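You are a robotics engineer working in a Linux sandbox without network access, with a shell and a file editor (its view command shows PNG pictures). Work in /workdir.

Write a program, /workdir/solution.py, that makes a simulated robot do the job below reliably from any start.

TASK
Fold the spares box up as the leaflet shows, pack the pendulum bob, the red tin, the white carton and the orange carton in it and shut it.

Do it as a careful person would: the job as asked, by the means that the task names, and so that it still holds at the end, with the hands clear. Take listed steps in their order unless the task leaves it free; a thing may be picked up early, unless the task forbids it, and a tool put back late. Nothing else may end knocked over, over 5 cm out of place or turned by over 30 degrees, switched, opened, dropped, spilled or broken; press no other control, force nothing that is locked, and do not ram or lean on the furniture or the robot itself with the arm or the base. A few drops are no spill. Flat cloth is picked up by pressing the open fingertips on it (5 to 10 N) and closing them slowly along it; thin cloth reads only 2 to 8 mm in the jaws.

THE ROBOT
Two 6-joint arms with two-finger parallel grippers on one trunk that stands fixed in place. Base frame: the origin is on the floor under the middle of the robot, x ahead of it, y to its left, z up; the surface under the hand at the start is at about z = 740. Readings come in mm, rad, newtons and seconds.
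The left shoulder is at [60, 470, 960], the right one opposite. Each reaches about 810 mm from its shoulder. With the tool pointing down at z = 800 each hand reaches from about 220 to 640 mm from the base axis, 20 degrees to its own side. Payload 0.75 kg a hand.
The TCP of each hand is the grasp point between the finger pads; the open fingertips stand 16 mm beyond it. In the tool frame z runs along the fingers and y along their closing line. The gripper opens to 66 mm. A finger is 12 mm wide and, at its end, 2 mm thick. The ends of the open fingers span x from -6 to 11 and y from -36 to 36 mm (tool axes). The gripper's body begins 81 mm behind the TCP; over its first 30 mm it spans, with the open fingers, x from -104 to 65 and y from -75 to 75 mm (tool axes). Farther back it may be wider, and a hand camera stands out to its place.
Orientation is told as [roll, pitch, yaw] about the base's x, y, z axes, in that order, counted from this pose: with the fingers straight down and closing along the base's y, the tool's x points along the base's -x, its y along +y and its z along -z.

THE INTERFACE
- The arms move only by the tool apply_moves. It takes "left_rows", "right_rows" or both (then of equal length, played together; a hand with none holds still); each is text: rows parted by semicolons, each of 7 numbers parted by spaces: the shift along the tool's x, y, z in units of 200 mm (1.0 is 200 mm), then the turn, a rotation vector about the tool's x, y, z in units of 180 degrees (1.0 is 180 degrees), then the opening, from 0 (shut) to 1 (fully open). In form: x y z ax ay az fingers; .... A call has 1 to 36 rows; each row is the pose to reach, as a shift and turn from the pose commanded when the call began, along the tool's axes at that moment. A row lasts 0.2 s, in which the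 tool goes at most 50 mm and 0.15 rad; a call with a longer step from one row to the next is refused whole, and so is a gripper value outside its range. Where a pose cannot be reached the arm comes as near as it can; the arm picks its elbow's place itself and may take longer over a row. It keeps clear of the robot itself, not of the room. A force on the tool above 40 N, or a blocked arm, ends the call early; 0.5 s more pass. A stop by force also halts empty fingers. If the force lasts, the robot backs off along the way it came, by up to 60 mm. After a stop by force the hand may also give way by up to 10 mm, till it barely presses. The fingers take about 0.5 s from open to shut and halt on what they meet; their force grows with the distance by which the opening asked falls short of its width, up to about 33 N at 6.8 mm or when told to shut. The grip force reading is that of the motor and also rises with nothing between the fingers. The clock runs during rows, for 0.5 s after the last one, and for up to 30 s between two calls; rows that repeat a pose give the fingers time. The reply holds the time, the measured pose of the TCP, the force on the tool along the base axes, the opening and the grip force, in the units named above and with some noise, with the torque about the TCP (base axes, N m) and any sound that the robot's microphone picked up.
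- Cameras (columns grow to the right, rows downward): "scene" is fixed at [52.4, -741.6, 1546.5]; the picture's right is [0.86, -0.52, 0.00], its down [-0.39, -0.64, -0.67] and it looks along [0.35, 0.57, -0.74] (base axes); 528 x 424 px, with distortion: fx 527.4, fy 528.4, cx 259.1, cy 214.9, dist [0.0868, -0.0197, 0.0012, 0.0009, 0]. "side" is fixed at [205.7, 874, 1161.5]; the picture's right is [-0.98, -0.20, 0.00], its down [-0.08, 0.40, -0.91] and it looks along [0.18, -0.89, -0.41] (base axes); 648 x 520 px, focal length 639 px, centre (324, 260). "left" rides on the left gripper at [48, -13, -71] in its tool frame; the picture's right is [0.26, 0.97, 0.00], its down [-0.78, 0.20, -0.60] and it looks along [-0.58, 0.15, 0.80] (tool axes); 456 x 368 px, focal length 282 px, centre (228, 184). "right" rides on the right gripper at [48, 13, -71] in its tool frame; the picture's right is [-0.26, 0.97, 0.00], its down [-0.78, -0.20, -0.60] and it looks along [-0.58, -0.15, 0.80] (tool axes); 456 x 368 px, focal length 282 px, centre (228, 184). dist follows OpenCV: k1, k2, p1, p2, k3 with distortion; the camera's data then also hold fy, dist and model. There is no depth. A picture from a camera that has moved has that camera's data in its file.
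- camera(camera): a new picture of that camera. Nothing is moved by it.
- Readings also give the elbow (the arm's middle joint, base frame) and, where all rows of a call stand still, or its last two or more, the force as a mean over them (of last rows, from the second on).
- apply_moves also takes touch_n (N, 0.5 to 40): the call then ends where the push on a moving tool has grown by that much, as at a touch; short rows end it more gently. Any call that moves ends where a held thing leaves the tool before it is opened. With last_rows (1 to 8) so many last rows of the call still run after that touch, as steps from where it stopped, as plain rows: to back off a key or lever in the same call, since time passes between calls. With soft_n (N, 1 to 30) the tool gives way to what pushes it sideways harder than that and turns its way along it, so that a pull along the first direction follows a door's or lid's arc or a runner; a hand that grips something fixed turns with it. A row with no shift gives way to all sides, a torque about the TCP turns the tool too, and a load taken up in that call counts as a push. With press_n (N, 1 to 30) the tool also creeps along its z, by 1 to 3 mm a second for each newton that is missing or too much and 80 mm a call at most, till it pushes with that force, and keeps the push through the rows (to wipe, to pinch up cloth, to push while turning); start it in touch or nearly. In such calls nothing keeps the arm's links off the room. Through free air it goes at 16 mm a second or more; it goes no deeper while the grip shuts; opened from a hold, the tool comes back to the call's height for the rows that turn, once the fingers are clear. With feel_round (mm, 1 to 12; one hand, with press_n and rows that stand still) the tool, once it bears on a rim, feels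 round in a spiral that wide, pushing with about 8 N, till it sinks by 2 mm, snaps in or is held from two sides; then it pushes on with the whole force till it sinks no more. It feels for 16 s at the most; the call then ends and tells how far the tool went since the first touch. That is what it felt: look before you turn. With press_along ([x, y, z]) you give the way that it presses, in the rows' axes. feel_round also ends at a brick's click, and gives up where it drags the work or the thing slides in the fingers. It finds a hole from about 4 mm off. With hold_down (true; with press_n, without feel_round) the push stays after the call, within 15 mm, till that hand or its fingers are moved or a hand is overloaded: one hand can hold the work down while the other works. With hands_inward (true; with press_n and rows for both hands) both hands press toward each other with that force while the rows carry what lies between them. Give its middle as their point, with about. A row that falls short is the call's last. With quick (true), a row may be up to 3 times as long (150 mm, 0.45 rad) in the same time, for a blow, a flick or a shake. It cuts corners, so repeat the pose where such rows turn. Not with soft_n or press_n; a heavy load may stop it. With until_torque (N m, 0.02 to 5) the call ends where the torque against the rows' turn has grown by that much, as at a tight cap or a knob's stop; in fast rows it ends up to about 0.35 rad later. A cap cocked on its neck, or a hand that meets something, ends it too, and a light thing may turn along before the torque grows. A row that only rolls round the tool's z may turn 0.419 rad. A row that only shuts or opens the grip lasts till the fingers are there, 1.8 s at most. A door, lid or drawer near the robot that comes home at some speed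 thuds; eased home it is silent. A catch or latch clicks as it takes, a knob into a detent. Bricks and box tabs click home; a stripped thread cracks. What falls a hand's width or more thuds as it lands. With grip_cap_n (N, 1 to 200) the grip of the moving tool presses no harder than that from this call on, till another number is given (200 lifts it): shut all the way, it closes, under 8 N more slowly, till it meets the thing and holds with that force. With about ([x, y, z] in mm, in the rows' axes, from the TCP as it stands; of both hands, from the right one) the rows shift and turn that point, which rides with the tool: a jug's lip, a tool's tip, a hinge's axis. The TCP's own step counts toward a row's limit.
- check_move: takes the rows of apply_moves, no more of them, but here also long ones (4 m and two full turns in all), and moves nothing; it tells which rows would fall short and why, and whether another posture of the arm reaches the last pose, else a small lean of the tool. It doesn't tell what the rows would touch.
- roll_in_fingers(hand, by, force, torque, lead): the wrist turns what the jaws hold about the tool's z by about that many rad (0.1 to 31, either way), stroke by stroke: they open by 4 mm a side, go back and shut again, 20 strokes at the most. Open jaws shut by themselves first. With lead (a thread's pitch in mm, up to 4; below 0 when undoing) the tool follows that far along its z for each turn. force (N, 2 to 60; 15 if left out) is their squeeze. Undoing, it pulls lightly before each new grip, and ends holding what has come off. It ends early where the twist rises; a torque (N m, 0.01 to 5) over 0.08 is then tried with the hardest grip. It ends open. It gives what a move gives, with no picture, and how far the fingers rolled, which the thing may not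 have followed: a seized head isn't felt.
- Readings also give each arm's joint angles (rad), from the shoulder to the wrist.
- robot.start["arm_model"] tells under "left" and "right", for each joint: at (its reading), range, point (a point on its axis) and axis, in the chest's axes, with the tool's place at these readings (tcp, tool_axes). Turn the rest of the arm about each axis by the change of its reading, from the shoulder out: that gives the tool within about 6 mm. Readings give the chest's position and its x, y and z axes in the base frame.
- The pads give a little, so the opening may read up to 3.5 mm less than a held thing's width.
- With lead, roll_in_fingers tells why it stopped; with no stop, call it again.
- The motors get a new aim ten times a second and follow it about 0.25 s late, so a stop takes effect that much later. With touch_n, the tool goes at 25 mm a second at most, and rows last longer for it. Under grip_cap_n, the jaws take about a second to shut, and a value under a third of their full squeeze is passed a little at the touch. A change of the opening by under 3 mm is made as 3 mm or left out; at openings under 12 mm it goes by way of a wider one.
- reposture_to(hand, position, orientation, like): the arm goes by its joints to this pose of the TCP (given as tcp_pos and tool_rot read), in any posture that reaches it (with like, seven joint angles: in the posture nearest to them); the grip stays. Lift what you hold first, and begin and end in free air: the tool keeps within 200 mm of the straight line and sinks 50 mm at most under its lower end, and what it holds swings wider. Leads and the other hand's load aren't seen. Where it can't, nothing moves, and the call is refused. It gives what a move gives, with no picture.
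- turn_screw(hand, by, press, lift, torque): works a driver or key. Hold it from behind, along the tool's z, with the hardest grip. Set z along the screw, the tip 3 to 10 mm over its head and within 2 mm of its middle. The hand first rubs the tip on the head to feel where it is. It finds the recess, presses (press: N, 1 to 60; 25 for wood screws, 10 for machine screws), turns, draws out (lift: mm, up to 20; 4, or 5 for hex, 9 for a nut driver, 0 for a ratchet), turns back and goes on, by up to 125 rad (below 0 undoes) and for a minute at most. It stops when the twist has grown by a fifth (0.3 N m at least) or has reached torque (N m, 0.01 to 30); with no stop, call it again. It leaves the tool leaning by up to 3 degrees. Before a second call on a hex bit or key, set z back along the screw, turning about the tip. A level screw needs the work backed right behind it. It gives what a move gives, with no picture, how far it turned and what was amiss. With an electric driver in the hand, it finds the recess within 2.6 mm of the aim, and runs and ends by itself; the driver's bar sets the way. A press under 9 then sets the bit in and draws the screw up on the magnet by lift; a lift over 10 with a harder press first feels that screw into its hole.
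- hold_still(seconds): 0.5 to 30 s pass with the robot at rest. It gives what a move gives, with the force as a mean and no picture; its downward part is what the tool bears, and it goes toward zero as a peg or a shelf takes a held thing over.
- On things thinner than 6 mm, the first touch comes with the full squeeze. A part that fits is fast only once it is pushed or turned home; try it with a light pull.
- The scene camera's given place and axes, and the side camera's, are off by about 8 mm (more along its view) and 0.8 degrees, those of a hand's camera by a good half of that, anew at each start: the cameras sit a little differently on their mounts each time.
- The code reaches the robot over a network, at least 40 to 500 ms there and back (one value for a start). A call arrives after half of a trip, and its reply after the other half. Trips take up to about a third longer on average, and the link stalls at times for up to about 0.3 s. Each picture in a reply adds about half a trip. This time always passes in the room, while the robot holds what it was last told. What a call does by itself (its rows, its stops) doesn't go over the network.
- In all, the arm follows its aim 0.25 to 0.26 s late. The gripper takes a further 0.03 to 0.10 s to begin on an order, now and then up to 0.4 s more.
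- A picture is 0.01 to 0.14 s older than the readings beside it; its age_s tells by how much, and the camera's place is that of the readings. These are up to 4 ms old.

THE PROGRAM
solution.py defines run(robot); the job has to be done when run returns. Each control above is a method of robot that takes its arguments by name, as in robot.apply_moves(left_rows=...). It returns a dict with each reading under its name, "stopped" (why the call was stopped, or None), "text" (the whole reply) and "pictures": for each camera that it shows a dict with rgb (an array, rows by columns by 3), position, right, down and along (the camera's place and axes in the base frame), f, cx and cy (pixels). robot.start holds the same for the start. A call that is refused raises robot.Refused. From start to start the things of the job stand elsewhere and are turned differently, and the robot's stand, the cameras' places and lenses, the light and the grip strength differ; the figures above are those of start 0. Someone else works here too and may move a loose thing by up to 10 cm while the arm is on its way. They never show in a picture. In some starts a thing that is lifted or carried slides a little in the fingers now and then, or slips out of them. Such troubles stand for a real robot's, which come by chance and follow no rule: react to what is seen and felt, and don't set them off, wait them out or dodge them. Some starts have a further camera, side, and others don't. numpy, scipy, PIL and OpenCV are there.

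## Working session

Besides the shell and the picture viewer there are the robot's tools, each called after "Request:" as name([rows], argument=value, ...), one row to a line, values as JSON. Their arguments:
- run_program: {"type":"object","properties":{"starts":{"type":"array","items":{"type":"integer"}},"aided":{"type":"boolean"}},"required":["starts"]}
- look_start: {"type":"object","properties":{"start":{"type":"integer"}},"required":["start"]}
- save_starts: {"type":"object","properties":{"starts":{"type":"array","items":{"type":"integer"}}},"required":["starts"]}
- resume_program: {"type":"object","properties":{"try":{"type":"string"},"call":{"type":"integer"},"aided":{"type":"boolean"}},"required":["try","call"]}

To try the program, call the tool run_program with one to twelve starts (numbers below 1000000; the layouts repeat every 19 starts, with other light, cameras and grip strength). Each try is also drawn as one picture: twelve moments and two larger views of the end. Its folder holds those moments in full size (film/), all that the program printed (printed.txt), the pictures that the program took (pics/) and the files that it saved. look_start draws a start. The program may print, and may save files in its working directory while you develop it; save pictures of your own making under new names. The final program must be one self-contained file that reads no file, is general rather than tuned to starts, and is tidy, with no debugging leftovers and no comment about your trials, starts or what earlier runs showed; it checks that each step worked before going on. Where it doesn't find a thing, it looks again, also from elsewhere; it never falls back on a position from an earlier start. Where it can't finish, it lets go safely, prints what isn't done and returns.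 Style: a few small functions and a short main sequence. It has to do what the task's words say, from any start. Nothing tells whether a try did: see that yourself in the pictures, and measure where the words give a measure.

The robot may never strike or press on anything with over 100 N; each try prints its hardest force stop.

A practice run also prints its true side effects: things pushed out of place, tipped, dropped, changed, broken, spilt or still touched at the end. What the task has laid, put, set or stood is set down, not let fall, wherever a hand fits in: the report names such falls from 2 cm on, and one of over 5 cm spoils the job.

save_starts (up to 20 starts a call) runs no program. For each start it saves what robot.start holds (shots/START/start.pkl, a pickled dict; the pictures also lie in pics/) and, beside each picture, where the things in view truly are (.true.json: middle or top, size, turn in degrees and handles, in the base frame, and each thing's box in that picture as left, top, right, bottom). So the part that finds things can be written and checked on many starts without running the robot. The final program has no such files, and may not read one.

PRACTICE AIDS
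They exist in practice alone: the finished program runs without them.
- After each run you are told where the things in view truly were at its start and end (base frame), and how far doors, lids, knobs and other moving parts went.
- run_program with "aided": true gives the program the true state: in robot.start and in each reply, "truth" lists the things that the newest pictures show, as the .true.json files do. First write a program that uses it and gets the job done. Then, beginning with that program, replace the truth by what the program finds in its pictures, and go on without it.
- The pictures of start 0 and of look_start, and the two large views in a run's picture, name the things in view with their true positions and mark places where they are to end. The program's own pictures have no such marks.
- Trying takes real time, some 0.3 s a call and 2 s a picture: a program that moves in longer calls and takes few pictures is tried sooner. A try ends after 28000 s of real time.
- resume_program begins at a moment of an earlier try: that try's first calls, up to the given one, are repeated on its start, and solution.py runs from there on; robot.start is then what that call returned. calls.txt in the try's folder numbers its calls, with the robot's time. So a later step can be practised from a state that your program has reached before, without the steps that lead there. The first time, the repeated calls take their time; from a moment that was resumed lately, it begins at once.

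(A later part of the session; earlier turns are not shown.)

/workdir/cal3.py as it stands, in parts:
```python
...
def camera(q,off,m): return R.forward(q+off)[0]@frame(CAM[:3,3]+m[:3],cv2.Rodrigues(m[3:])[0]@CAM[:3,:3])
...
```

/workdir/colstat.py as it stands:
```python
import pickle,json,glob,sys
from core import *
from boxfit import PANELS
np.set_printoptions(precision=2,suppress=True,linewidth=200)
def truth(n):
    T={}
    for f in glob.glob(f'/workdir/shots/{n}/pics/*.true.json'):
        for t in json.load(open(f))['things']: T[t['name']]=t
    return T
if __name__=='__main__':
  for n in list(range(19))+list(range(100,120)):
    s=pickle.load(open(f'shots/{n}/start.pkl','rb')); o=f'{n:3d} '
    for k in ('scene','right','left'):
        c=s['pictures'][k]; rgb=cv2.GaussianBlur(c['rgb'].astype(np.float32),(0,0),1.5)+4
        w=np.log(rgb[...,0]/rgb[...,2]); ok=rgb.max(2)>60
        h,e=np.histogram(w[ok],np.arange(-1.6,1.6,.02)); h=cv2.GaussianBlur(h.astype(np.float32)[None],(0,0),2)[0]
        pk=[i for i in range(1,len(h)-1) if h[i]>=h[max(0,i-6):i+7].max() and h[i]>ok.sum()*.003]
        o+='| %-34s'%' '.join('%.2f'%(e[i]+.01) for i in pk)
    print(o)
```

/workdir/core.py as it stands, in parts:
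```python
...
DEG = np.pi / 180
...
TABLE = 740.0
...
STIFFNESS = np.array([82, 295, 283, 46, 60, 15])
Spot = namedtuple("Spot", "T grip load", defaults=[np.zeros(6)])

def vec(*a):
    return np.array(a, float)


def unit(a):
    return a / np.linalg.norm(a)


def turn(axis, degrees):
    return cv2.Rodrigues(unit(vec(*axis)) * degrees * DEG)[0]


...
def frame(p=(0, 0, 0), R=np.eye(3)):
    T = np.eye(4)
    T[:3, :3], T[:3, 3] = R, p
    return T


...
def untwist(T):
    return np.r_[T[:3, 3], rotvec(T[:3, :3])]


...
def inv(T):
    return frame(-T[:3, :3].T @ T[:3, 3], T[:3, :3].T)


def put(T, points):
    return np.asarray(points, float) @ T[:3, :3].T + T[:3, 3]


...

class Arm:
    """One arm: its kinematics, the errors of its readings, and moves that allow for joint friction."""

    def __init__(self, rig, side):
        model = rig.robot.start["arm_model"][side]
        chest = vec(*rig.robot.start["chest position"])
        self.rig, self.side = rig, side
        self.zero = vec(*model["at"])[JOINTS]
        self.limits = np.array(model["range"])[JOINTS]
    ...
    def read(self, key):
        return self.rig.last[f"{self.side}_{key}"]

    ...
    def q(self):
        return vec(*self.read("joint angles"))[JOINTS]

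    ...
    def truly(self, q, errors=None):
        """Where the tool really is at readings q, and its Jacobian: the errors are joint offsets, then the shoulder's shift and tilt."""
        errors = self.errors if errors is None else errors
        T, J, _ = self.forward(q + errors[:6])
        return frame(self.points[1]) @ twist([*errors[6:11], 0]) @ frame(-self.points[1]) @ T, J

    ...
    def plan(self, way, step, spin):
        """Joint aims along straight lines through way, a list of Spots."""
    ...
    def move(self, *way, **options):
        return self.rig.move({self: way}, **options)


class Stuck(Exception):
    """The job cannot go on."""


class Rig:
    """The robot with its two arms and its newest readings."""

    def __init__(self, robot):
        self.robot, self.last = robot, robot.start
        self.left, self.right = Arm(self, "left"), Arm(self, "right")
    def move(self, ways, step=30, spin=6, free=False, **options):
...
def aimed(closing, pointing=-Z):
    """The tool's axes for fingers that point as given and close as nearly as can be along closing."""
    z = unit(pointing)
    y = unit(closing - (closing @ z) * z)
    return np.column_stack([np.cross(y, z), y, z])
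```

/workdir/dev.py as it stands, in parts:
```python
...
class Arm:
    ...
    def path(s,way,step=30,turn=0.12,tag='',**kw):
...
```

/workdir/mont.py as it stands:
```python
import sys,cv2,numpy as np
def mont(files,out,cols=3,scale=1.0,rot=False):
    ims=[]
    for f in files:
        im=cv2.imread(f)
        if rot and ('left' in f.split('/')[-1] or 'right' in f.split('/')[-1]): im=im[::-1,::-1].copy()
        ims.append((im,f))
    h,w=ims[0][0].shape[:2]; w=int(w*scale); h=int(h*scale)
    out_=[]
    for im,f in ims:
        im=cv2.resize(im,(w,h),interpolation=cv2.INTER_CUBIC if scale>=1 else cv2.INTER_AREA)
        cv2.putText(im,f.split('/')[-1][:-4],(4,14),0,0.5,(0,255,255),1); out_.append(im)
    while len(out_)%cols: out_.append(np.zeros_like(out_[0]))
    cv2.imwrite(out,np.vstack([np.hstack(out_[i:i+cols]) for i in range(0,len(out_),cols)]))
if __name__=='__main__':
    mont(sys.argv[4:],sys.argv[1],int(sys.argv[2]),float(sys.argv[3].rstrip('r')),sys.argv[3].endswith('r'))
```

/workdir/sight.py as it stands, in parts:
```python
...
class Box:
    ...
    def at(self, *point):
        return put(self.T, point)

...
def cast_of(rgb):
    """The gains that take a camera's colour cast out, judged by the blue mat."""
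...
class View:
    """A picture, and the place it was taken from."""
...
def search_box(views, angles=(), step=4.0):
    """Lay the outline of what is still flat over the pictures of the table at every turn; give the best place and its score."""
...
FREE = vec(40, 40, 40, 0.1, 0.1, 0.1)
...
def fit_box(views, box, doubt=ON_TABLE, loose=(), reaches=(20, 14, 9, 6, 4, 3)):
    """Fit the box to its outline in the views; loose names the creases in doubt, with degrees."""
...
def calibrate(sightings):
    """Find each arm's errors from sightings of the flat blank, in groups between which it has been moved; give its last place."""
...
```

```bash
cd /workdir; python3 layouts.py; python3 - <<'E'
from colstat import *
for n in (14,0):
  for k,t in truth(n).items():
    if not k.startswith('spares box ') or 'leaf' in k: print(n,k,{a:b for a,b in t.items() if a not in('name','box')})
E
```

```text
{'white carton', 'pendulum spider', 'spares box leaflet', 'orange carton', 'red tin', 'gilt bezel ring', 'pendulum bob'}
14 spares box {'centre': [365.0, -130.0, 741.0], 'size': [173.0, 173.0, 3.0], 'yaw': 171.0, 'tilt': 0, 'foot_top_z': [740.0, 743.0]}
14 pendulum bob {'centre': [343.0, 99.0, 749.0], 'size': [55.0, 66.0, 18.0], 'yaw': -134.0, 'tilt': 0, 'foot_top_z': [740.0, 758.0]}
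14 red tin {'centre': [439.0, 160.0, 749.0], 'size': [52.0, 52.0, 19.0], 'yaw': 12.0, 'tilt': 0, 'foot_top_z': [740.0, 759.0]}
14 white carton {'centre': [322.0, 244.0, 749.0], 'size': [75.0, 30.0, 19.0], 'yaw': 73.0, 'tilt': 0, 'foot_top_z': [740.0, 759.0]}
14 orange carton {'centre': [583.0, -30.0, 750.0], 'size': [60.0, 45.0, 20.0], 'yaw': -1.0, 'tilt': 0, 'foot_top_z': [740.0, 760.0]}
0 spares box {'centre': [402.0, -218.0, 741.0], 'size': [173.0, 173.0, 3.0], 'yaw': -168.0, 'tilt': 0, 'foot_top_z': [740.0, 743.0]}
0 pendulum bob {'centre': [257.0, 120.0, 749.0], 'size': [55.0, 66.0, 18.0], 'yaw': -18.0, 'tilt': 0, 'foot_top_z': [740.0, 758.0]}
0 red tin {'centre': [537.0, -63.0, 749.0], 'size': [52.0, 52.0, 19.0], 'yaw': -157.0, 'tilt': 0, 'foot_top_z': [740.0, 759.0]}
0 white carton {'centre': [275.0, 397.0, 749.0], 'size': [75.0, 30.0, 19.0], 'yaw': 56.0, 'tilt': 0, 'foot_top_z': [740.0, 759.0]}
0 orange carton {'centre': [395.0, 53.0, 750.0], 'size': [60.0, 45.0, 20.0], 'yaw': -81.0, 'tilt': 0, 'foot_top_z': [740.0, 760.0]}
0 pendulum spider {'centre': [402.0, 330.0, 765.0], 'size': [45.0, 45.0, 50.0], 'yaw': -92.0, 'tilt': 0, 'foot_top_z': [740.0, 790.0]}
```

View /workdir/v/a.png

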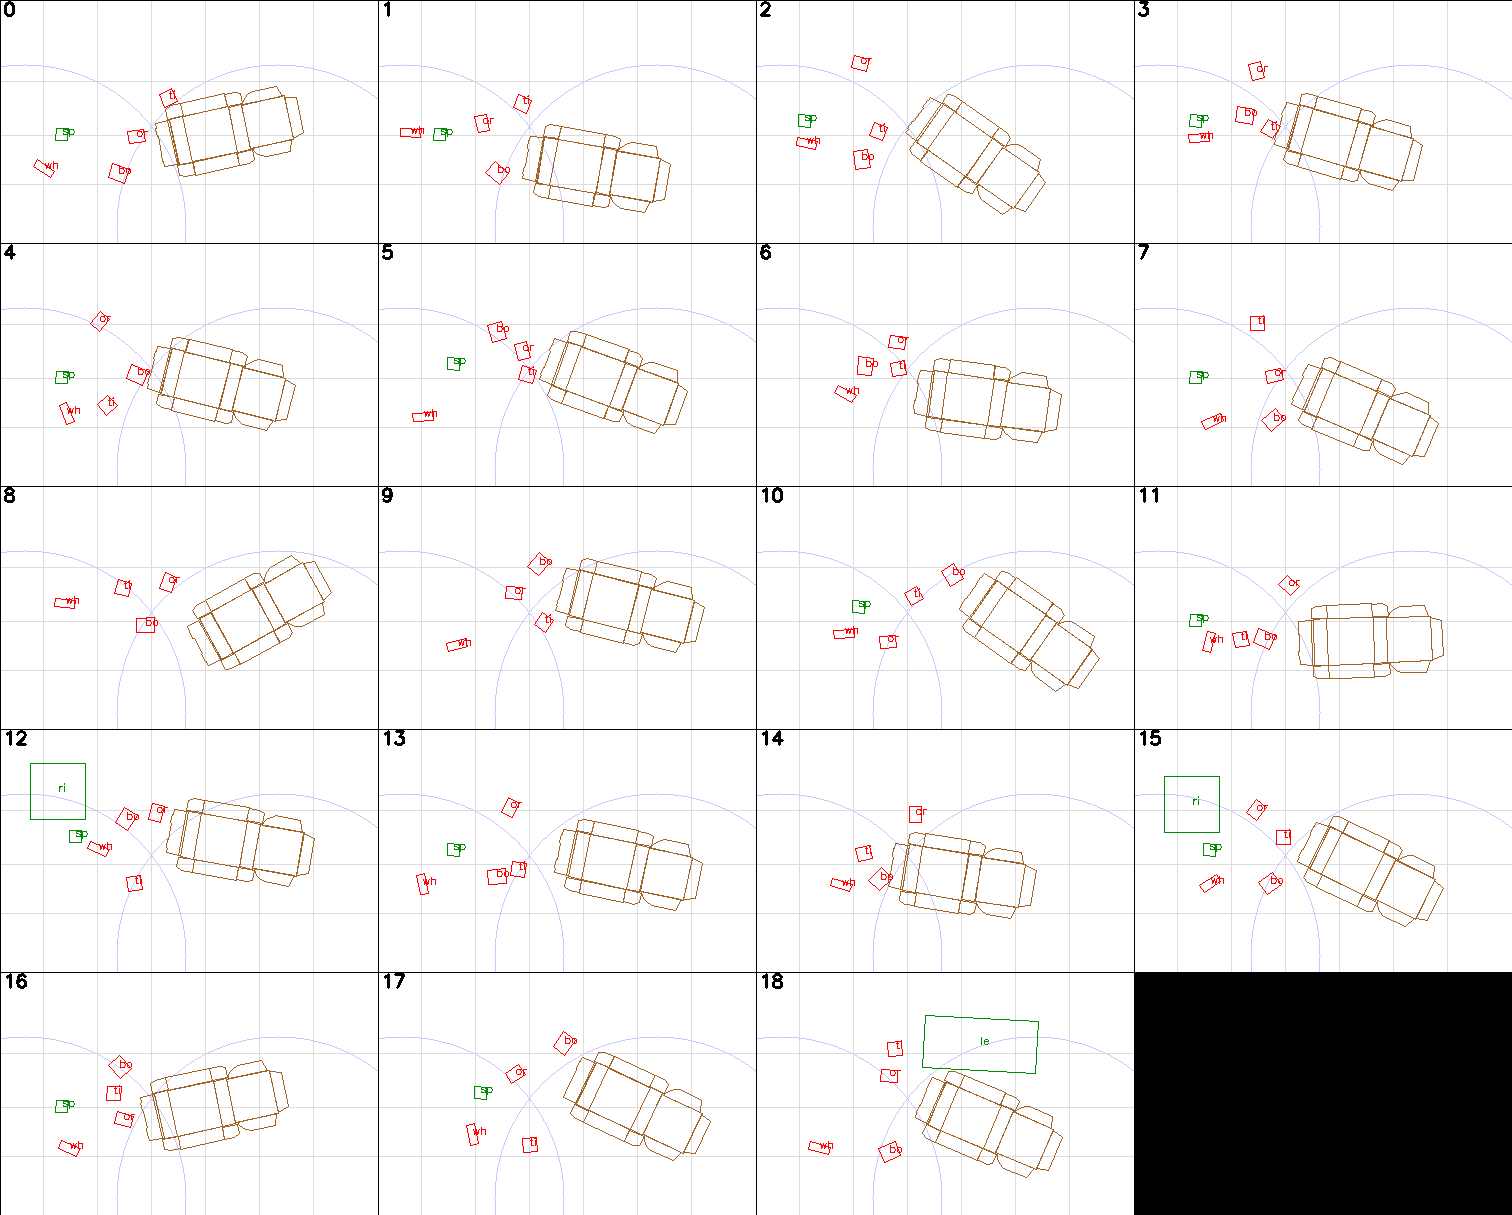

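```bash
cd /workdir; cat > look.py <<'E'
from sight import *

REST = {"left": vec(330, 260, 950), "right": vec(330, -400, 950)}
SURVEY = [(-60, 0, 0), (-60, -25, 20), (-25, 20, -25), (0, -25, -20), (0, 0, 0), (25, 20, 25), (60, -25, -20), (60, 5, 20)]


class Eyes:
    """The cameras, each with its colour cast taken out."""

    def __init__(self, rig):
        self.rig = rig
        self.gains = {name: cast_of(picture["rgb"]) for name, picture in rig.robot.start["pictures"].items()}

    def view(self, name):
        arm = getattr(self.rig, name, None)
        return View(self.rig.robot.camera(camera=name)["pictures"][name], self.gains[name], arm)

    def look(self, arm, target, R, distance=310):
        """A view of target with the tool turned to R, from as near to that distance as the arm can get."""
        eye = R @ arm.mount[:3, :3][:, 2]
        for away in range(distance, distance + 240, 30):
            spot = Spot(frame(target - eye * away - R @ arm.mount[:3, 3], R), arm.grip)
            if spot.T[2, 3] > TABLE + 110 and arm.reaches(spot):
                arm.travel(spot)
                return self.view(arm.side)
        return None


def bearing(arm, point):
    return np.arctan2(*(point - arm.points[1])[1::-1]) / DEG


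def survey(eyes, arm, box):
    """Sightings of the flat blank from many turns of the wrist."""
    target, found = box.at(0, 0 if arm.side == "left" else -70, 0), []
    for yaw, pitch, roll in SURVEY:
        R = turn(Z, bearing(arm, target) + yaw) @ turn(Y, pitch) @ turn(X, roll) @ aimed(Y)
        view = eyes.look(arm, target, R)
        if view:
            fit = fit_box([view], search_box([view])[0], FREE)
            print(arm.side, yaw, pitch, roll, view.T[:3, 3].round(), view.q.round(1), sum(fit.matched.values()), (untwist(inv(box.T) @ fit.box.T) * vec(1, 1, 1, 57, 57, 57)).round(1))
            if sum(fit.matched.values()) > 100:
                found.append((view, fit))
    rest(arm)
    return found


def rest(arm):
    arm.travel(Spot(frame(REST[arm.side], aimed(Y)), arm.grip))
E
python3 - <<'E'
s=open('/workdir/core.py').read()
s=s.replace('''        return self.rig.move({self: way}, **options)
''','''        return self.rig.move({self: way}, **options)

    def travel(self, *way):
        """Move through free air, and come to rest there."""
        return self.move(*way, way[-1], step=38, spin=7, free=True)

    def reaches(self, *way):
        try:
            return all(row[3][4] > 0.3 for row in self.plan(way, 60, 12))
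        except Stuck:
            return False
''')
open('/workdir/core.py','w').write(s)
E
cat > aid.py <<'E'
# development helpers: truth logging, saving and restoring the program's state
import sys, pickle, glob, os
from look import *
np.set_printoptions(precision=1,suppress=True,linewidth=220)
SHORT={'front wall':'F','wall top':'T','inner wall':'I','right side':'RS','left side':'LS','right front ear':'RF','left front ear':'LF','right back ear':'RB','left back ear':'LB','back wall':'B','lid':'LID','left lid wing':'LW','right lid wing':'RW','lid flap':'FL'}
START=int(os.getcwd().split('start')[-1]) if 'start' in os.getcwd() else 14
class Spy:
    def __init__(s,robot):
        s._r=robot; s.start=robot.start; s.Refused=robot.Refused; s.T={}; s.n=0; s.fresh=set(); s.note(robot.start)
    def note(s,r):
        s.fresh=set()
        for t in r.get('truth',[]) or []: s.T[t['name']]=t; s.fresh.add(t['name'])
    def __getattr__(s,k):
        f=getattr(s._r,k)
        def g(**kw):
            r=f(**kw); s.n+=1; s.note(r); return r
        return g
    def box(s):
        b=s.T['spares box']; return frame([*b['centre'][:2],740],turn(Z,b['yaw']+180))
    def angles(s): return {k:s.T['spares box '+k]['now'] for k,v in SHORT.items() if 'spares box '+k in s.T}
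    def ang(s):
        if 'spares box' not in s.T: return ''
        b=s.T['spares box']
        o='box %d %d %.0f%s |'%(*b['centre'][:2],(b['yaw']+360)%360-180,' t%s z%d'%(b['tilt'],b['centre'][2]) if b['tilt'] else '')
        for k,v in SHORT.items():
            n='spares box '+k
            if n in s.T and (abs(s.T[n]['now'])>1): o+=' %s%s%.1f'%(v,'=' if n in s.fresh else '~',s.T[n]['now'])
        return o
def lean(direction,deg):
    """pointing vector that leans deg from straight down, the tip toward direction"""
    return -Z*np.cos(deg*DEG)+unit(direction)*np.sin(deg*DEG)
def guard(f):
    def run(robot):
        import traceback
        sys.stdout=open('log.txt','w',buffering=1)
        try: f(Spy(robot))
        except Exception: print(traceback.format_exc()[-1200:],flush=True)
    return run
E
cat > solution.py <<'E'
import sys; sys.path.insert(0,'/workdir')
from aid import *
@guard
def run(s):
    rig=Rig(s); eyes=Eyes(rig); L,R=rig.left,rig.right
    box,sc=search_box([eyes.view('scene'),eyes.view('right')])
    rest(L)
    seen=survey(eyes,R,box)+survey(eyes,L,box)
    box,res=calibrate([seen])
    print(res); print(untwist(inv(s.box())@box.T)*vec(1,1,1,57,57,57))
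    for a in (R,L): print(a.errors/np.r_[[DEG]*6,1,1,1,DEG,DEG,1,1,1,DEG,DEG,DEG])
    pickle.dump(dict(seen=[(v.picture,v.arm.side,v.q,v.T,f.box.T,f.spread) for v,f in seen],errors={a.side:a.errors for a in (L,R)},box=box.T,true=s.box()),open('cal.pkl','wb'))
E
```

```text
(no output)
```

Request:
run_program(starts=[14,10], aided=true)

```text
start 14: the program ran to its end; ended at 50 s after 31 calls; force stops 0; side effects: none; picture: runs/024_start14/film.png
truly, at the start (base frame, mm): spares box middle [365.0, -130.0, 741.0], turned 171.0 degrees; pendulum bob middle [343.0, 99.0, 749.0], turned -134.0 degrees; spares box inside top [365.0, -131.0, 743.0], turned 171.0 degrees; red tin middle [439.0, 160.0, 749.0], turned 12.0 degrees; white carton middle [322.0, 244.0, 749.0], turned 73.0 degrees; orange carton middle [583.0, -30.0, 750.0], turned -1.0 degrees; spares box right side middle [255.0, -112.0, 741.0], turned to 0.0 degrees (shut 90.0, open 0.0); spares box back wall middle [348.0, -240.0, 741.0], turned to -0.0 degrees (shut 90.0, open 0.0); spares box front wall middle [382.0, -20.0, 741.0], turned to -0.0 degrees (shut 90.0, open 0.0); spares box right back ear middle [238.0, -222.0, 741.0], turned to 0.0 degrees (shut 90.0, open 0.0); spares box left side middle [475.0, -147.0, 741.0], turned to 0.0 degrees (shut 90.0, open 0.0); spares box right front ear middle [273.0, -1.0, 741.0], turned to -0.0 degrees (shut 90.0, open 0.0); spares box wall top middle [387.0, 8.0, 741.0], turned to -0.0 degrees (shut 90.0, open 0.0); spares box left back ear middle [458.0, -256.0, 741.0], turned to 0.0 degrees (shut 90.0, open 0.0); spares box inner wall middle [391.0, 35.0, 741.0], turned to 0.0 degrees (shut 90.0, open 0.0); spares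 box left front ear middle [492.0, -36.0, 741.0], turned to -0.0 degrees (shut 90.0, open 0.0)
truly, at the end (base frame, mm): spares box middle [365.0, -130.0, 741.0], turned 171.0 degrees; pendulum bob middle [343.0, 99.0, 749.0], turned -134.0 degrees; spares box inside top [365.0, -131.0, 743.0], turned 171.0 degrees; red tin middle [439.0, 160.0, 749.0], turned 12.0 degrees; white carton middle [322.0, 244.0, 749.0], turned 73.0 degrees; orange carton middle [583.0, -30.0, 750.0], turned -1.0 degrees; spares box lid flap middle [316.0, -445.0, 741.0], turned to 0.0 degrees (shut 90.0, open 0.0); spares box lid middle [331.0, -344.0, 741.0], turned to 0.0 degrees (shut 90.0, open 0.0); spares box left lid wing middle [431.0, -363.0, 741.0], turned to 0.0 degrees (shut 90.0, open 0.0); pendulum spider middle [452.0, 330.0, 765.0], turned -92.0 degrees; spares box right lid wing middle [231.0, -332.0, 741.0], turned to 0.0 degrees (shut 90.0, open 0.0); spares box back wall middle [348.0, -240.0, 741.0], turned to -0.0 degrees (shut 90.0, open 0.0); spares box left back ear middle [458.0, -256.0, 741.0], turned to 0.0 degrees (shut 90.0, open 0.0); spares box right back ear middle [238.0, -222.0, 741.0], turned to 0.0 degrees (shut 90.0, open 0.0); yellow carton middle [310.0, -635.0, 750.0], turned -10.0 degrees; spares box inner wall middle [391.0, 35.0, 741.0], turned to 0.0 degrees (shut 90.0, open 0.0)
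truly, parts that move: spares box right side turns from 90 (shut) to 0 (open) degrees: 0 at the start, 0 to 0 on the way, 0 at the end; spares box back wall turns from 90 (shut) to 0 (open) degrees: -0 at the start, -0 to -0 on the way, -0 at the end; spares box front wall turns from 90 (shut) to 0 (open) degrees: -0 at the start, -0 to -0 on the way, -0 at the end; spares box right back ear turns from 90 (shut) to 0 (open) degrees: 0 at the start, 0 to 0 on the way, 0 at the end; spares box left side turns from 90 (shut) to 0 (open) degrees: 0 at the start, 0 to 0 on the way, 0 at the end; spares box right front ear turns from 90 (shut) to 0 (open) degrees: -0 at the start, -0 to -0 on the way, -0 at the end; spares box wall top turns from 90 (shut) to 0 (open) degrees: -0 at the start, -0 to -0 on the way, -0 at the end; spares box left back ear turns from 90 (shut) to 0 (open) degrees: 0 at the start, 0 to 0 on the way, 0 at the end

start 10: the program ran to its end; ended at 37 s after 23 calls; force stops 0; side effects: none; picture: runs/024_start10/film.png
truly, at the start (base frame, mm): spares box middle [401.0, -394.0, 741.0], turned 145.0 degrees; pendulum bob middle [571.0, -166.0, 749.0], turned 122.0 degrees; spares box inside top [400.0, -395.0, 743.0], turned 145.0 degrees; red tin middle [492.0, -25.0, 749.0], turned 122.0 degrees; white carton middle [353.0, 233.0, 749.0], turned 93.0 degrees; orange carton middle [323.0, 72.0, 750.0], turned -86.0 degrees; spares box back wall middle [337.0, -485.0, 741.0], turned to -0.0 degrees (shut 90.0, open 0.0); spares box right side middle [311.0, -330.0, 741.0], turned to 0.0 degrees (shut 90.0, open 0.0); spares box left side middle [492.0, -458.0, 741.0], turned to 0.0 degrees (shut 90.0, open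 0.0); spares box right back ear middle [247.0, -420.0, 741.0], turned to 0.0 degrees (shut 90.0, open 0.0); spares box front wall middle [466.0, -303.0, 741.0], turned to -0.0 degrees (shut 90.0, open 0.0); spares box left back ear middle [428.0, -548.0, 741.0], turned to 0.0 degrees (shut 90.0, open 0.0); pendulum spider middle [452.0, 180.0, 765.0], turned -92.0 degrees; spares box wall top middle [482.0, -280.0, 741.0], turned to -0.0 degrees (shut 90.0, open 0.0); spares box right front ear middle [376.0, -238.0, 741.0], turned to -0.0 degrees (shut 90.0, open 0.0); spares box left front ear middle [557.0, -366.0, 741.0], turned to -0.0 degrees (shut 90.0, open 0.0)
truly, at the end (base frame, mm): spares box middle [401.0, -394.0, 741.0], turned 145.0 degrees; pendulum bob middle [571.0, -166.0, 749.0], turned 122.0 degrees; spares box inside top [400.0, -395.0, 743.0], turned 145.0 degrees; red tin middle [492.0, -25.0, 749.0], turned 122.0 degrees; white carton middle [353.0, 233.0, 749.0], turned 93.0 degrees; orange carton middle [323.0, 72.0, 750.0], turned -86.0 degrees; spares box back wall middle [337.0, -485.0, 741.0], turned to -0.0 degrees (shut 90.0, open 0.0); spares box right side middle [311.0, -330.0, 741.0], turned to 0.0 degrees (shut 90.0, open 0.0); spares box right back ear middle [247.0, -420.0, 741.0], turned to 0.0 degrees (shut 90.0, open 0.0); pendulum spider middle [452.0, 180.0, 765.0], turned -92.0 degrees; spares box left side middle [492.0, -458.0, 741.0], turned to 0.0 degrees (shut 90.0, open 0.0); spares box front wall middle [466.0, -303.0, 741.0], turned to -0.0 degrees (shut 90.0, open 0.0); spares box left back ear middle [428.0, -548.0, 741.0], turned to 0.0 degrees (shut 90.0, open 0.0); spares box lid middle [276.0, -571.0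, 741.0], turned to -0.0 degrees (shut 90.0, open 0.0); spares box right front ear middle [376.0, -238.0, 741.0], turned to -0.0 degrees (shut 90.0, open 0.0); spares box right lid wing middle [192.0, -516.0, 741.0], turned to 0.0 degrees (shut 90.0, open 0.0)
truly, parts that move: spares box back wall turns from 90 (shut) to 0 (open) degrees: -0 at the start, -0 to -0 on the way, -0 at the end; spares box right side turns from 90 (shut) to 0 (open) degrees: 0 at the start, 0 to 0 on the way, 0 at the end; spares box left side turns from 90 (shut) to 0 (open) degrees: 0 at the start, 0 to 0 on the way, 0 at the end; spares box right back ear turns from 90 (shut) to 0 (open) degrees: 0 at the start, 0 to 0 on the way, 0 at the end; spares box front wall turns from 90 (shut) to 0 (open) degrees: -0 at the start, -0 to -0 on the way, -0 at the end; spares box left back ear turns from 90 (shut) to 0 (open) degrees: 0 at the start, 0 to 0 on the way, 0 at the end; spares box wall top turns from 90 (shut) to 0 (open) degrees: -0 at the start, -0 to -0 on the way, -0 at the end; spares box right front ear turns from 90 (shut) to 0 (open) degrees: -0 at the start, -0 to -0 on the way, -0 at the end
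```

```bash
cd /workdir; for d in $(ls -d runs/* | tail -2); do echo $d; cat $d/log.txt; done
```

```text
runs/024_start10
right -60 0 0 [ 303. -280.  988.] [ 0.5 -0.1  2.2 -0.   1.1  1.5] 165 [-15.7   3.7  -2.5   2.2   2.5  -1.9]
right -60 -25 20 [ 167. -232.  907.] [ 1.3 -0.1  2.6 -0.8  0.9  2.8] 201 [-12.2 -20.4 -15.5  -0.2   2.8  -2.4]
right -25 20 -25 [ 326. -280.  992.] [ 0.5  0.3  1.8 -0.   1.6  0.8] 211 [-15.1   6.8  -2.8   2.3   2.7  -1.8]
right 0 -25 -20 [  70. -301.  915.] [ 1.5 -0.2  2.6 -0.4  1.1  1.8] 120 [-32.5 -26.3  -3.7   0.9   3.9   0.6]
right 0 0 0 [  71. -302.  915.] [ 1.5 -0.2  2.6 -0.4  1.1  1.8] 135 [-12.3 -20.7 -11.3  -0.2   3.4  -2. ]
right 25 20 25 [  71. -302.  915.] [ 1.5 -0.2  2.6 -0.4  1.1  1.8] 145 [-11.  -20.1 -12.6  -0.4   3.1  -2.4]
right 60 5 20 [  71. -302.  915.] [ 1.5 -0.2  2.6 -0.4  1.1  1.8] 144 [-10.5 -20.7 -12.5  -0.3   3.3  -2.3]
left -60 -25 20 [487.  14. 917.] [ 0.8  1.1  0.5  0.4  1.2 -1.4] 221 [-5.2 -2.  -6.9 -0.5  1.2  0.7]
left 0 -25 -20 [321. -59. 927.] [ 1.   1.1  0.5  0.4  1.3 -0.3] 231 [  1.6   1.4 -14.7  -0.3   0.6   0.4]
[0.1 0.8 0.4 2.5 0.5 0.2 0.2 0.3 0.8]
[-0.3 -3.6  0.   0.   0.  -0.3]
[ 0.9  0.2 -0.1 -3.3  1.1  0.  -0.2 -1.5 -1.7 -0.2 -0.3  3.3 -2.  -0.6  0.1 -0.1 -0.1]
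[ 0.7 -0.4 -0.2 -0.9 -0.8  0.6  0.2  1.5  2.3 -0.2 -0.  -1.8 -3.4 -4.1  0.2 -0.1 -0. ]
runs/024_start14
right -60 0 0 [214. -91. 988.] [1.1 0.2 1.8 0.  1.2 1.4] 207 [-5.6  9.9  1.5  2.9 -3.  -1.3]
right -60 -25 20 [  85. -140.  908.] [ 1.6  0.1  2.3 -0.8  0.7  2.4] 122 [-50.8  39.1   3.    0.1   2.1  -6.1]
right -25 20 -25 [235. -77. 995.] [ 1.1  0.6  1.2 -0.1  1.9  0.7] 251 [-3.6 11.3 -5.5  2.9 -4.3 -0.9]
right 0 -25 -20 [  20. -280.  900.] [ 1.9 -0.1  2.6 -0.6  1.   1.7] 187 [-45.1  24.7  -0.1   3.3   2.4   0.3]
right 0 0 0 [ 205. -276.  988.] [ 0.8 -0.1  2.2  0.   1.1  0.1] 181 [-1.   9.7  6.4  2.3 -3.7 -1.3]
right 25 20 25 [ 395. -292. 1030.] [ 0.5  0.5  1.3  0.1  1.9 -0.6] 243 [  2.5  -1.  -18.9  -0.6  -4.7  -1.8]
right 60 -25 -20 [ 274. -542.  896.] [-0.5 -0.1  2.6  0.8  0.8 -2.8] 97 [ -52.2 -169.7   -2.9    0.2   -5.2   -0.8]
right 60 5 20 [ 443. -336. 1000.] [ 0.4  0.5  1.4 -0.   1.6 -1.3] 81 [  6.4 -24.6 -29.8   5.4   4.5  -6.4]
left -60 0 0 [435.  57. 988.] [ 0.9  1.1  0.2 -0.   1.8 -1.2] 252 [-1.1  0.   3.4  0.4  0.7  5.9]
left -60 -25 20 [410. 244. 895.] [ 0.5  0.3  1.9  0.8  0.6 -2.1] 229 [ 1.7 -3.1  4.9 -1.3  3.7  4.3]
left 0 -25 -20 [281. 155. 909.] [ 0.8  0.3  1.9  0.7  0.7 -0.9] 209 [-13.1   4.4  -6.8  -0.2   3.4   4.4]
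left 0 0 0 [257.  12. 985.] [ 1.1  0.7  0.9 -0.   1.5  0.1] 197 [-11.9   9.8   3.2   0.6   0.8   5.8]
left 60 -25 -20 [ 92. -64. 905.] [ 1.5  0.6  1.5 -0.6  0.7  1.7] 126 [-25.6   4.   -5.2  -0.8   1.9   7.9]
[0.3 3.5 0.6 0.4 0.8 0.6 0.5 0.4 0.7 0.6 0.6]
[-7.5 -1.8  0.   0.   0.  -0.6]
[-1.   0.1 -0.5  2.   4.4 -2.4  1.8 -2.4  0.1  0.  -0.1 -2.4 -2.5 -4.4  0.   0.  -0. ]
[ 0.9  0.3  0.3 -0.1 -1.2 -5.4 -1.8  2.5  2.2 -0.2 -0.2 -1.5  3.4  7.8  0.1 -0.   0.1]
```

```bash
cd /workdir; python3 - <<'E'
s=open('core.py').read()
s=s.replace('''            return all(row[3][4] > 0.3 for row in self.plan(way, 60, 12))
''','''            return all(row[3][4] > 0.3 and clear_of_stand(self.truly(row[3])[0]) for row in self.plan(way, 60, 12))
''')
s=s.replace('''class Arm:''','''def clear_of_stand(T):
    points = put(T, HULL)
    return bool(np.all((points[:, 0] > STAND[0]) | (points[:, 2] > STAND[1])))


class Arm:''')
s=s.replace('''Spot = namedtuple''','''STAND = (195, 860)
HULL = np.array([(x, y, z) for y0, z, xs in ((36, 16, (-2, 8)), (75, -75, (-30, 35)), (25, -65, (65,)), (25, -90, (-104,)), (30, -200, (-30, 30)))
                 for x in xs for y in (-y0, y0)], float)
Spot = namedtuple''')
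open('core.py','w').write(s)
s=open('look.py').read()
a=s.index('    def look('); b=s.index('def bearing')
s=s[:a]+'''    def look(self, arm, target, R, distance=310):
        """A view of target with the tool turned to R, from as near to that distance as the arm can get."""
        wish = target - R @ (arm.mount[:3, 2] * distance + arm.mount[:3, 3])
        wish = np.clip(wish, (280, -999, TABLE + 130), (470, 999, 999))
        for retreat in np.arange(0, 0.8, 0.08):
            spot = Spot(frame(wish + retreat * (REST[arm.side] - wish), R), arm.grip)
            if arm.reaches(spot):
                arm.travel(spot)
                return self.view(arm.side)
        return None


'''+s[b:]
s=s.replace('SURVEY = [(-60, 0, 0), (-60, -25, 20), (-25, 20, -25), (0, -25, -20), (0, 0, 0), (25, 20, 25), (60, -25, -20), (60, 5, 20)]',
 'SURVEY = [(-70, 10, -20), (-60, -10, 25), (-25, 30, 0), (-10, -15, -30), (10, -15, 30), (25, 30, 0), (60, -10, -25), (70, 10, 20)]')
s=s.replace('box.at(0, 0 if arm.side == "left" else -70, 0)','box.at(0, 20 if arm.side == "left" else -40, 0)')
s=s.replace('vec(330, 260, 950), "right": vec(330, -400, 950)','vec(340, 260, 930), "right": vec(340, -400, 930)')
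open('look.py','w').write(s)
E
```

```text
(no output)
```

Request:
run_program(starts=[14,10], aided=true)

```text
start 14: the program ran to its end; ended at 64 s after 37 calls; force stops 0; side effects: none; picture: runs/025_start14/film.png
truly, at the start (base frame, mm): spares box middle [365.0, -130.0, 741.0], turned 171.0 degrees; pendulum bob middle [343.0, 99.0, 749.0], turned -134.0 degrees; spares box inside top [365.0, -131.0, 743.0], turned 171.0 degrees; red tin middle [439.0, 160.0, 749.0], turned 12.0 degrees; white carton middle [322.0, 244.0, 749.0], turned 73.0 degrees; orange carton middle [583.0, -30.0, 750.0], turned -1.0 degrees; spares box right side middle [255.0, -112.0, 741.0], turned to 0.0 degrees (shut 90.0, open 0.0); spares box back wall middle [348.0, -240.0, 741.0], turned to -0.0 degrees (shut 90.0, open 0.0); spares box front wall middle [382.0, -20.0, 741.0], turned to -0.0 degrees (shut 90.0, open 0.0); spares box right back ear middle [238.0, -222.0, 741.0], turned to 0.0 degrees (shut 90.0, open 0.0); spares box left side middle [475.0, -147.0, 741.0], turned to 0.0 degrees (shut 90.0, open 0.0); spares box right front ear middle [273.0, -1.0, 741.0], turned to -0.0 degrees (shut 90.0, open 0.0); spares box wall top middle [387.0, 8.0, 741.0], turned to -0.0 degrees (shut 90.0, open 0.0); spares box left back ear middle [458.0, -256.0, 741.0], turned to 0.0 degrees (shut 90.0, open 0.0); spares box inner wall middle [391.0, 35.0, 741.0], turned to 0.0 degrees (shut 90.0, open 0.0); spares box left front ear middle [492.0, -36.0, 741.0], turned to -0.0 degrees (shut 90.0, open 0.0)
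truly, at the end (base frame, mm): spares box middle [365.0, -130.0, 741.0], turned 171.0 degrees; pendulum bob middle [343.0, 99.0, 749.0], turned -134.0 degrees; spares box inside top [365.0, -131.0, 743.0], turned 171.0 degrees; red tin middle [439.0, 160.0, 749.0], turned 12.0 degrees; white carton middle [322.0, 244.0, 749.0], turned 73.0 degrees; orange carton middle [583.0, -30.0, 750.0], turned -1.0 degrees; spares box lid flap middle [316.0, -445.0, 741.0], turned to 0.0 degrees (shut 90.0, open 0.0); spares box lid middle [331.0, -344.0, 741.0], turned to 0.0 degrees (shut 90.0, open 0.0); spares box left lid wing middle [431.0, -363.0, 741.0], turned to 0.0 degrees (shut 90.0, open 0.0); pendulum spider middle [452.0, 330.0, 765.0], turned -92.0 degrees; spares box right lid wing middle [231.0, -332.0, 741.0], turned to 0.0 degrees (shut 90.0, open 0.0); spares box back wall middle [348.0, -240.0, 741.0], turned to -0.0 degrees (shut 90.0, open 0.0); spares box left back ear middle [458.0, -256.0, 741.0], turned to 0.0 degrees (shut 90.0, open 0.0); spares box right back ear middle [238.0, -222.0, 741.0], turned to 0.0 degrees (shut 90.0, open 0.0); yellow carton middle [310.0, -635.0, 750.0], turned -10.0 degrees; spares box inner wall middle [391.0, 35.0, 741.0], turned to 0.0 degrees (shut 90.0, open 0.0)
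truly, parts that move: spares box right side turns from 90 (shut) to 0 (open) degrees: 0 at the start, 0 to 0 on the way, 0 at the end; spares box back wall turns from 90 (shut) to 0 (open) degrees: -0 at the start, -0 to -0 on the way, -0 at the end; spares box front wall turns from 90 (shut) to 0 (open) degrees: -0 at the start, -0 to -0 on the way, -0 at the end; spares box right back ear turns from 90 (shut) to 0 (open) degrees: 0 at the start, 0 to 0 on the way, 0 at the end; spares box left side turns from 90 (shut) to 0 (open) degrees: 0 at the start, 0 to 0 on the way, 0 at the end; spares box right front ear turns from 90 (shut) to 0 (open) degrees: -0 at the start, -0 to -0 on the way, -0 at the end; spares box wall top turns from 90 (shut) to 0 (open) degrees: -0 at the start, -0 to -0 on the way, -0 at the end; spares box left back ear turns from 90 (shut) to 0 (open) degrees: 0 at the start, 0 to 0 on the way, 0 at the end

start 10: the program ran to its end; ended at 66 s after 35 calls; force stops 0; side effects: none; picture: runs/025_start10/film.png
truly, at the start (base frame, mm): spares box middle [401.0, -394.0, 741.0], turned 145.0 degrees; pendulum bob middle [571.0, -166.0, 749.0], turned 122.0 degrees; spares box inside top [400.0, -395.0, 743.0], turned 145.0 degrees; red tin middle [492.0, -25.0, 749.0], turned 122.0 degrees; white carton middle [353.0, 233.0, 749.0], turned 93.0 degrees; orange carton middle [323.0, 72.0, 750.0], turned -86.0 degrees; spares box back wall middle [337.0, -485.0, 741.0], turned to -0.0 degrees (shut 90.0, open 0.0); spares box right side middle [311.0, -330.0, 741.0], turned to 0.0 degrees (shut 90.0, open 0.0); spares box left side middle [492.0, -458.0, 741.0], turned to 0.0 degrees (shut 90.0, open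 0.0); spares box right back ear middle [247.0, -420.0, 741.0], turned to 0.0 degrees (shut 90.0, open 0.0); spares box front wall middle [466.0, -303.0, 741.0], turned to -0.0 degrees (shut 90.0, open 0.0); spares box left back ear middle [428.0, -548.0, 741.0], turned to 0.0 degrees (shut 90.0, open 0.0); pendulum spider middle [452.0, 180.0, 765.0], turned -92.0 degrees; spares box wall top middle [482.0, -280.0, 741.0], turned to -0.0 degrees (shut 90.0, open 0.0); spares box right front ear middle [376.0, -238.0, 741.0], turned to -0.0 degrees (shut 90.0, open 0.0); spares box left front ear middle [557.0, -366.0, 741.0], turned to -0.0 degrees (shut 90.0, open 0.0)
truly, at the end (base frame, mm): spares box middle [401.0, -394.0, 741.0], turned 145.0 degrees; pendulum bob middle [571.0, -166.0, 749.0], turned 122.0 degrees; spares box inside top [400.0, -395.0, 743.0], turned 145.0 degrees; red tin middle [492.0, -25.0, 749.0], turned 122.0 degrees; white carton middle [353.0, 233.0, 749.0], turned 93.0 degrees; orange carton middle [323.0, 72.0, 750.0], turned -86.0 degrees; spares box right side middle [311.0, -330.0, 741.0], turned to 0.0 degrees (shut 90.0, open 0.0); spares box back wall middle [337.0, -485.0, 741.0], turned to -0.0 degrees (shut 90.0, open 0.0); spares box right back ear middle [247.0, -420.0, 741.0], turned to 0.0 degrees (shut 90.0, open 0.0); pendulum spider middle [452.0, 180.0, 765.0], turned -92.0 degrees; spares box front wall middle [466.0, -303.0, 741.0], turned to -0.0 degrees (shut 90.0, open 0.0); spares box left side middle [492.0, -458.0, 741.0], turned to 0.0 degrees (shut 90.0, open 0.0); spares box right front ear middle [376.0, -238.0, 741.0], turned to -0.0 degrees (shut 90.0, open 0.0); spares box left back ear middle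 [428.0, -548.0, 741.0], turned to 0.0 degrees (shut 90.0, open 0.0); spares box lid middle [276.0, -571.0, 741.0], turned to -0.0 degrees (shut 90.0, open 0.0); spares box right lid wing middle [192.0, -516.0, 741.0], turned to 0.0 degrees (shut 90.0, open 0.0)
truly, parts that move: spares box back wall turns from 90 (shut) to 0 (open) degrees: -0 at the start, -0 to -0 on the way, -0 at the end; spares box right side turns from 90 (shut) to 0 (open) degrees: 0 at the start, 0 to 0 on the way, 0 at the end; spares box left side turns from 90 (shut) to 0 (open) degrees: 0 at the start, 0 to 0 on the way, 0 at the end; spares box right back ear turns from 90 (shut) to 0 (open) degrees: 0 at the start, 0 to 0 on the way, 0 at the end; spares box front wall turns from 90 (shut) to 0 (open) degrees: -0 at the start, -0 to -0 on the way, -0 at the end; spares box left back ear turns from 90 (shut) to 0 (open) degrees: 0 at the start, 0 to 0 on the way, 0 at the end; spares box wall top turns from 90 (shut) to 0 (open) degrees: -0 at the start, -0 to -0 on the way, -0 at the end; spares box right front ear turns from 90 (shut) to 0 (open) degrees: -0 at the start, -0 to -0 on the way, -0 at the end
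```

```bash
cd /workdir; for d in $(ls -d runs/* | tail -2); do echo $d; cat $d/log.txt; done; d=$(ls -d runs/*14 | tail -1); python3 mont.py v/a.png 4 0.7r $(ls $d/pics/*.png | grep -v 000_ | grep -v scene | tail -16)
```

```text
runs/025_start10
right -70 10 -20 [ 432. -248.  984.] [0.4 0.4 1.5 0.1 1.6 1.4] 184 [-16.1   7.4  -1.9   2.4   2.2  -1.7]
right -60 -10 25 [ 231. -296.  951.] [ 0.7 -0.4  2.6 -0.4  0.5  1.9] 166 [-11.6  -4.8  -6.8   1.7   2.7  -2.1]
right -25 30 0 [ 365. -375. 1046.] [0.1 0.2 1.7 0.2 1.7 0.4] 209 [-8.  14.5  2.3  2.9  1.8 -1.6]
right -10 -15 -30 [ 222. -255.  911.] [ 1.   0.2  2.2 -0.5  1.2  1.4] 172 [-16.1  -9.4  -8.4   0.8   3.2  -2.4]
right 10 -15 30 [ 227. -576.  925.] [-0.7  0.   2.4  0.5  1.2 -1.4] 177 [20.6  5.9  8.2  1.7 -1.  -3. ]
right 25 30 0 [ 327. -410. 1043.] [ 0.3  0.1  1.8 -0.1  1.7 -0.3] 171 [-9.9 12.4 -1.1  2.4  2.  -1.6]
right 60 -10 -25 [ 219. -565.  918.] [-0.4 -0.4  2.8  0.5  0.4 -1.9] 228 [11.5  3.5 10.3  2.  -0.1 -2.9]
right 70 10 20 [ 389. -570. 1020.] [-0.1  0.2  1.7 -0.1  1.5 -1.4] 177 [-0.4 21.7  6.   3.3  0.8 -1.5]
left -70 10 -20 [ 410.  104. 1012.] [ 0.9  0.9  0.7 -0.2  2.  -1.5] 28 [-608.3  290.6    2.     3.3    0.3   34.2]
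left -60 -10 25 [413. -53. 928.] [ 1.   1.2  0.3 -0.   1.2 -1.1] 267 [ -3.4   2.5 -13.9  -0.    1.3   1. ]
left -25 30 0 [ 339.   94. 1022.] [ 1.   0.8  0.8 -0.3  2.  -0.6] 12 [-361.3  487.3   -0.2    0.2   -0.2  -34.8]
left -10 -15 -30 [400.  86. 952.] [ 0.7  0.9  0.8  0.6  1.6 -0.7] 260 [-3.4 -2.  -8.8 -0.5  1.1  0.7]
left 10 -15 30 [230. -56. 937.] [ 1.3  1.   0.6 -0.6  1.5  0.4] 92 [  1.9  17.4 -13.9   0.7   0.8   1.8]
left 60 -10 -25 [ 248. -107.  959.] [1.2 0.9 0.8 0.1 1.  1. ] 158 [  2.4  15.4 -20.    0.5   0.8   1. ]
left 70 10 20 [299.  17. 999.] [ 1.   0.9  0.6 -0.   2.   1. ] 21 [-122.5  685.    36.3    2.6   -4.4  -38.1]
[0.7 0.4 0.5 0.4 0.6 0.9 1.  0.8 0.3 0.3 0.6]
[ 0.3 -1.8  0.   0.   0.  -0.4]
[ 0.8  0.6 -0.3 -3.2  0.7 -0.1 -0.1  0.8  1.9 -0.1 -0.2  2.1 -2.8  1.2 -0.1  0.  -0. ]
[ 0.6 -0.2 -0.1 -0.5 -1.2  0.1  0.2 -0.8  2.6  0.   0.   0.4 -1.7 -8.3  0.3 -0.  -0. ]
runs/025_start14
right -70 10 -20 [306.  16. 979.] [1.  1.  0.5 0.1 2.  1.4] 208 [ -8.7   5.7 -11.6   2.   -4.1  -2.4]
right -60 -10 25 [ 220. -164.  953.] [ 1.  -0.   2.3 -0.   0.4  1.2] 125 [-9.3 11.2  8.9  2.9 -2.4 -1.2]
right -25 30 0 [ 332. -127. 1045.] [0.8 0.6 1.  0.2 1.9 0.5] 250 [ -0.    4.7 -12.5   0.6  -4.4  -2.5]
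right -10 -15 -30 [ 203. -151.  910.] [ 1.2  0.3  1.9 -0.6  1.1  1.1] 144 [-22.1  23.4   3.1   4.3  -0.4   1.4]
right 10 -15 30 [ 306. -400.  926.] [ 0.1  0.2  2.2  0.6  1.1 -1.2] 220 [ -5.  -13.8 -20.9  -3.1  -2.8  -2. ]
right 25 30 0 [ 320. -171. 1042.] [ 0.9  0.5  1.2 -0.2  1.9 -0.3] 175 [-1.9 11.3 -8.6  2.3 -4.7 -0.7]
right 60 -10 -25 [ 283. -403.  919.] [ 0.4 -0.2  2.6  0.3  0.3 -1.6] 194 [-6.9 -1.9  2.5  0.3 -3.4 -1.3]
right 70 10 20 [ 469. -266. 1016.] [ 0.6  0.6  1.1 -0.1  1.8 -1.4] 191 [ -1.6   4.7 -17.5   0.5  -4.7  -1.2]
left -70 10 -20 [ 441.  119. 1013.] [ 0.9  1.   0.4 -0.1  2.1 -1.4] 126 [15.1  3.9 -2.1  2.  -0.2  5.3]
left -60 -10 25 [364. 156. 917.] [ 0.9  0.4  1.8  0.   0.5 -1.2] 236 [ 0.9  0.9  4.1 -1.4  2.7  5.3]
left -25 30 0 [ 332.   87. 1032.] [ 1.   0.9  0.6 -0.3  2.1 -0.5] 154 [ 9.3  7.4  5.5  1.4 -2.6  5.1]
left -10 -15 -30 [386. 148. 925.] [ 0.7  0.7  1.3  0.6  1.3 -0.8] 194 [-9.2  5.1 -5.2  1.9  3.3  4.3]
left 10 -15 30 [202. -35. 908.] [ 1.4  0.9  0.9 -0.6  1.4  0.7] 163 [-13.1   3.5   5.   -2.4  -1.1   5.1]
left 25 30 0 [ 334.   91. 1029.] [0.9 0.9 0.7 0.2 2.1 0.3] 79 [ 1.3 11.7 -5.9  4.9 -1.   5.1]
left 60 -10 -25 [216. -38. 945.] [1.2 0.5 1.4 0.  0.7 1.1] 102 [-25.6   0.8  -0.4  -0.5   3.4   5.6]
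left 70 10 20 [297.  12. 997.] [1.  0.9 0.7 0.  2.  1.1] 67 [-3.4  2.8 10.2 -1.2 -3.2  5. ]
[0.7 1.7 0.5 1.2 0.2 0.5 1.6 0.7 0.4 0.5 0.5 0.3 0.2 0.7]
[-6.1 -1.1  0.   0.   0.  -0.8]
[-1.1  0.3 -0.3  1.9  4.1 -2.3  1.8 -1.9  0.9  0.4 -0.  -2.2 -1.8 -4.9  0.  -0.2 -0.1]
[ 0.7  0.1 -0.  -0.3 -0.9 -5.8 -1.8  2.   0.5 -0.1  0.2 -1.8  3.4  6.7  0.   0.   0.2]
```

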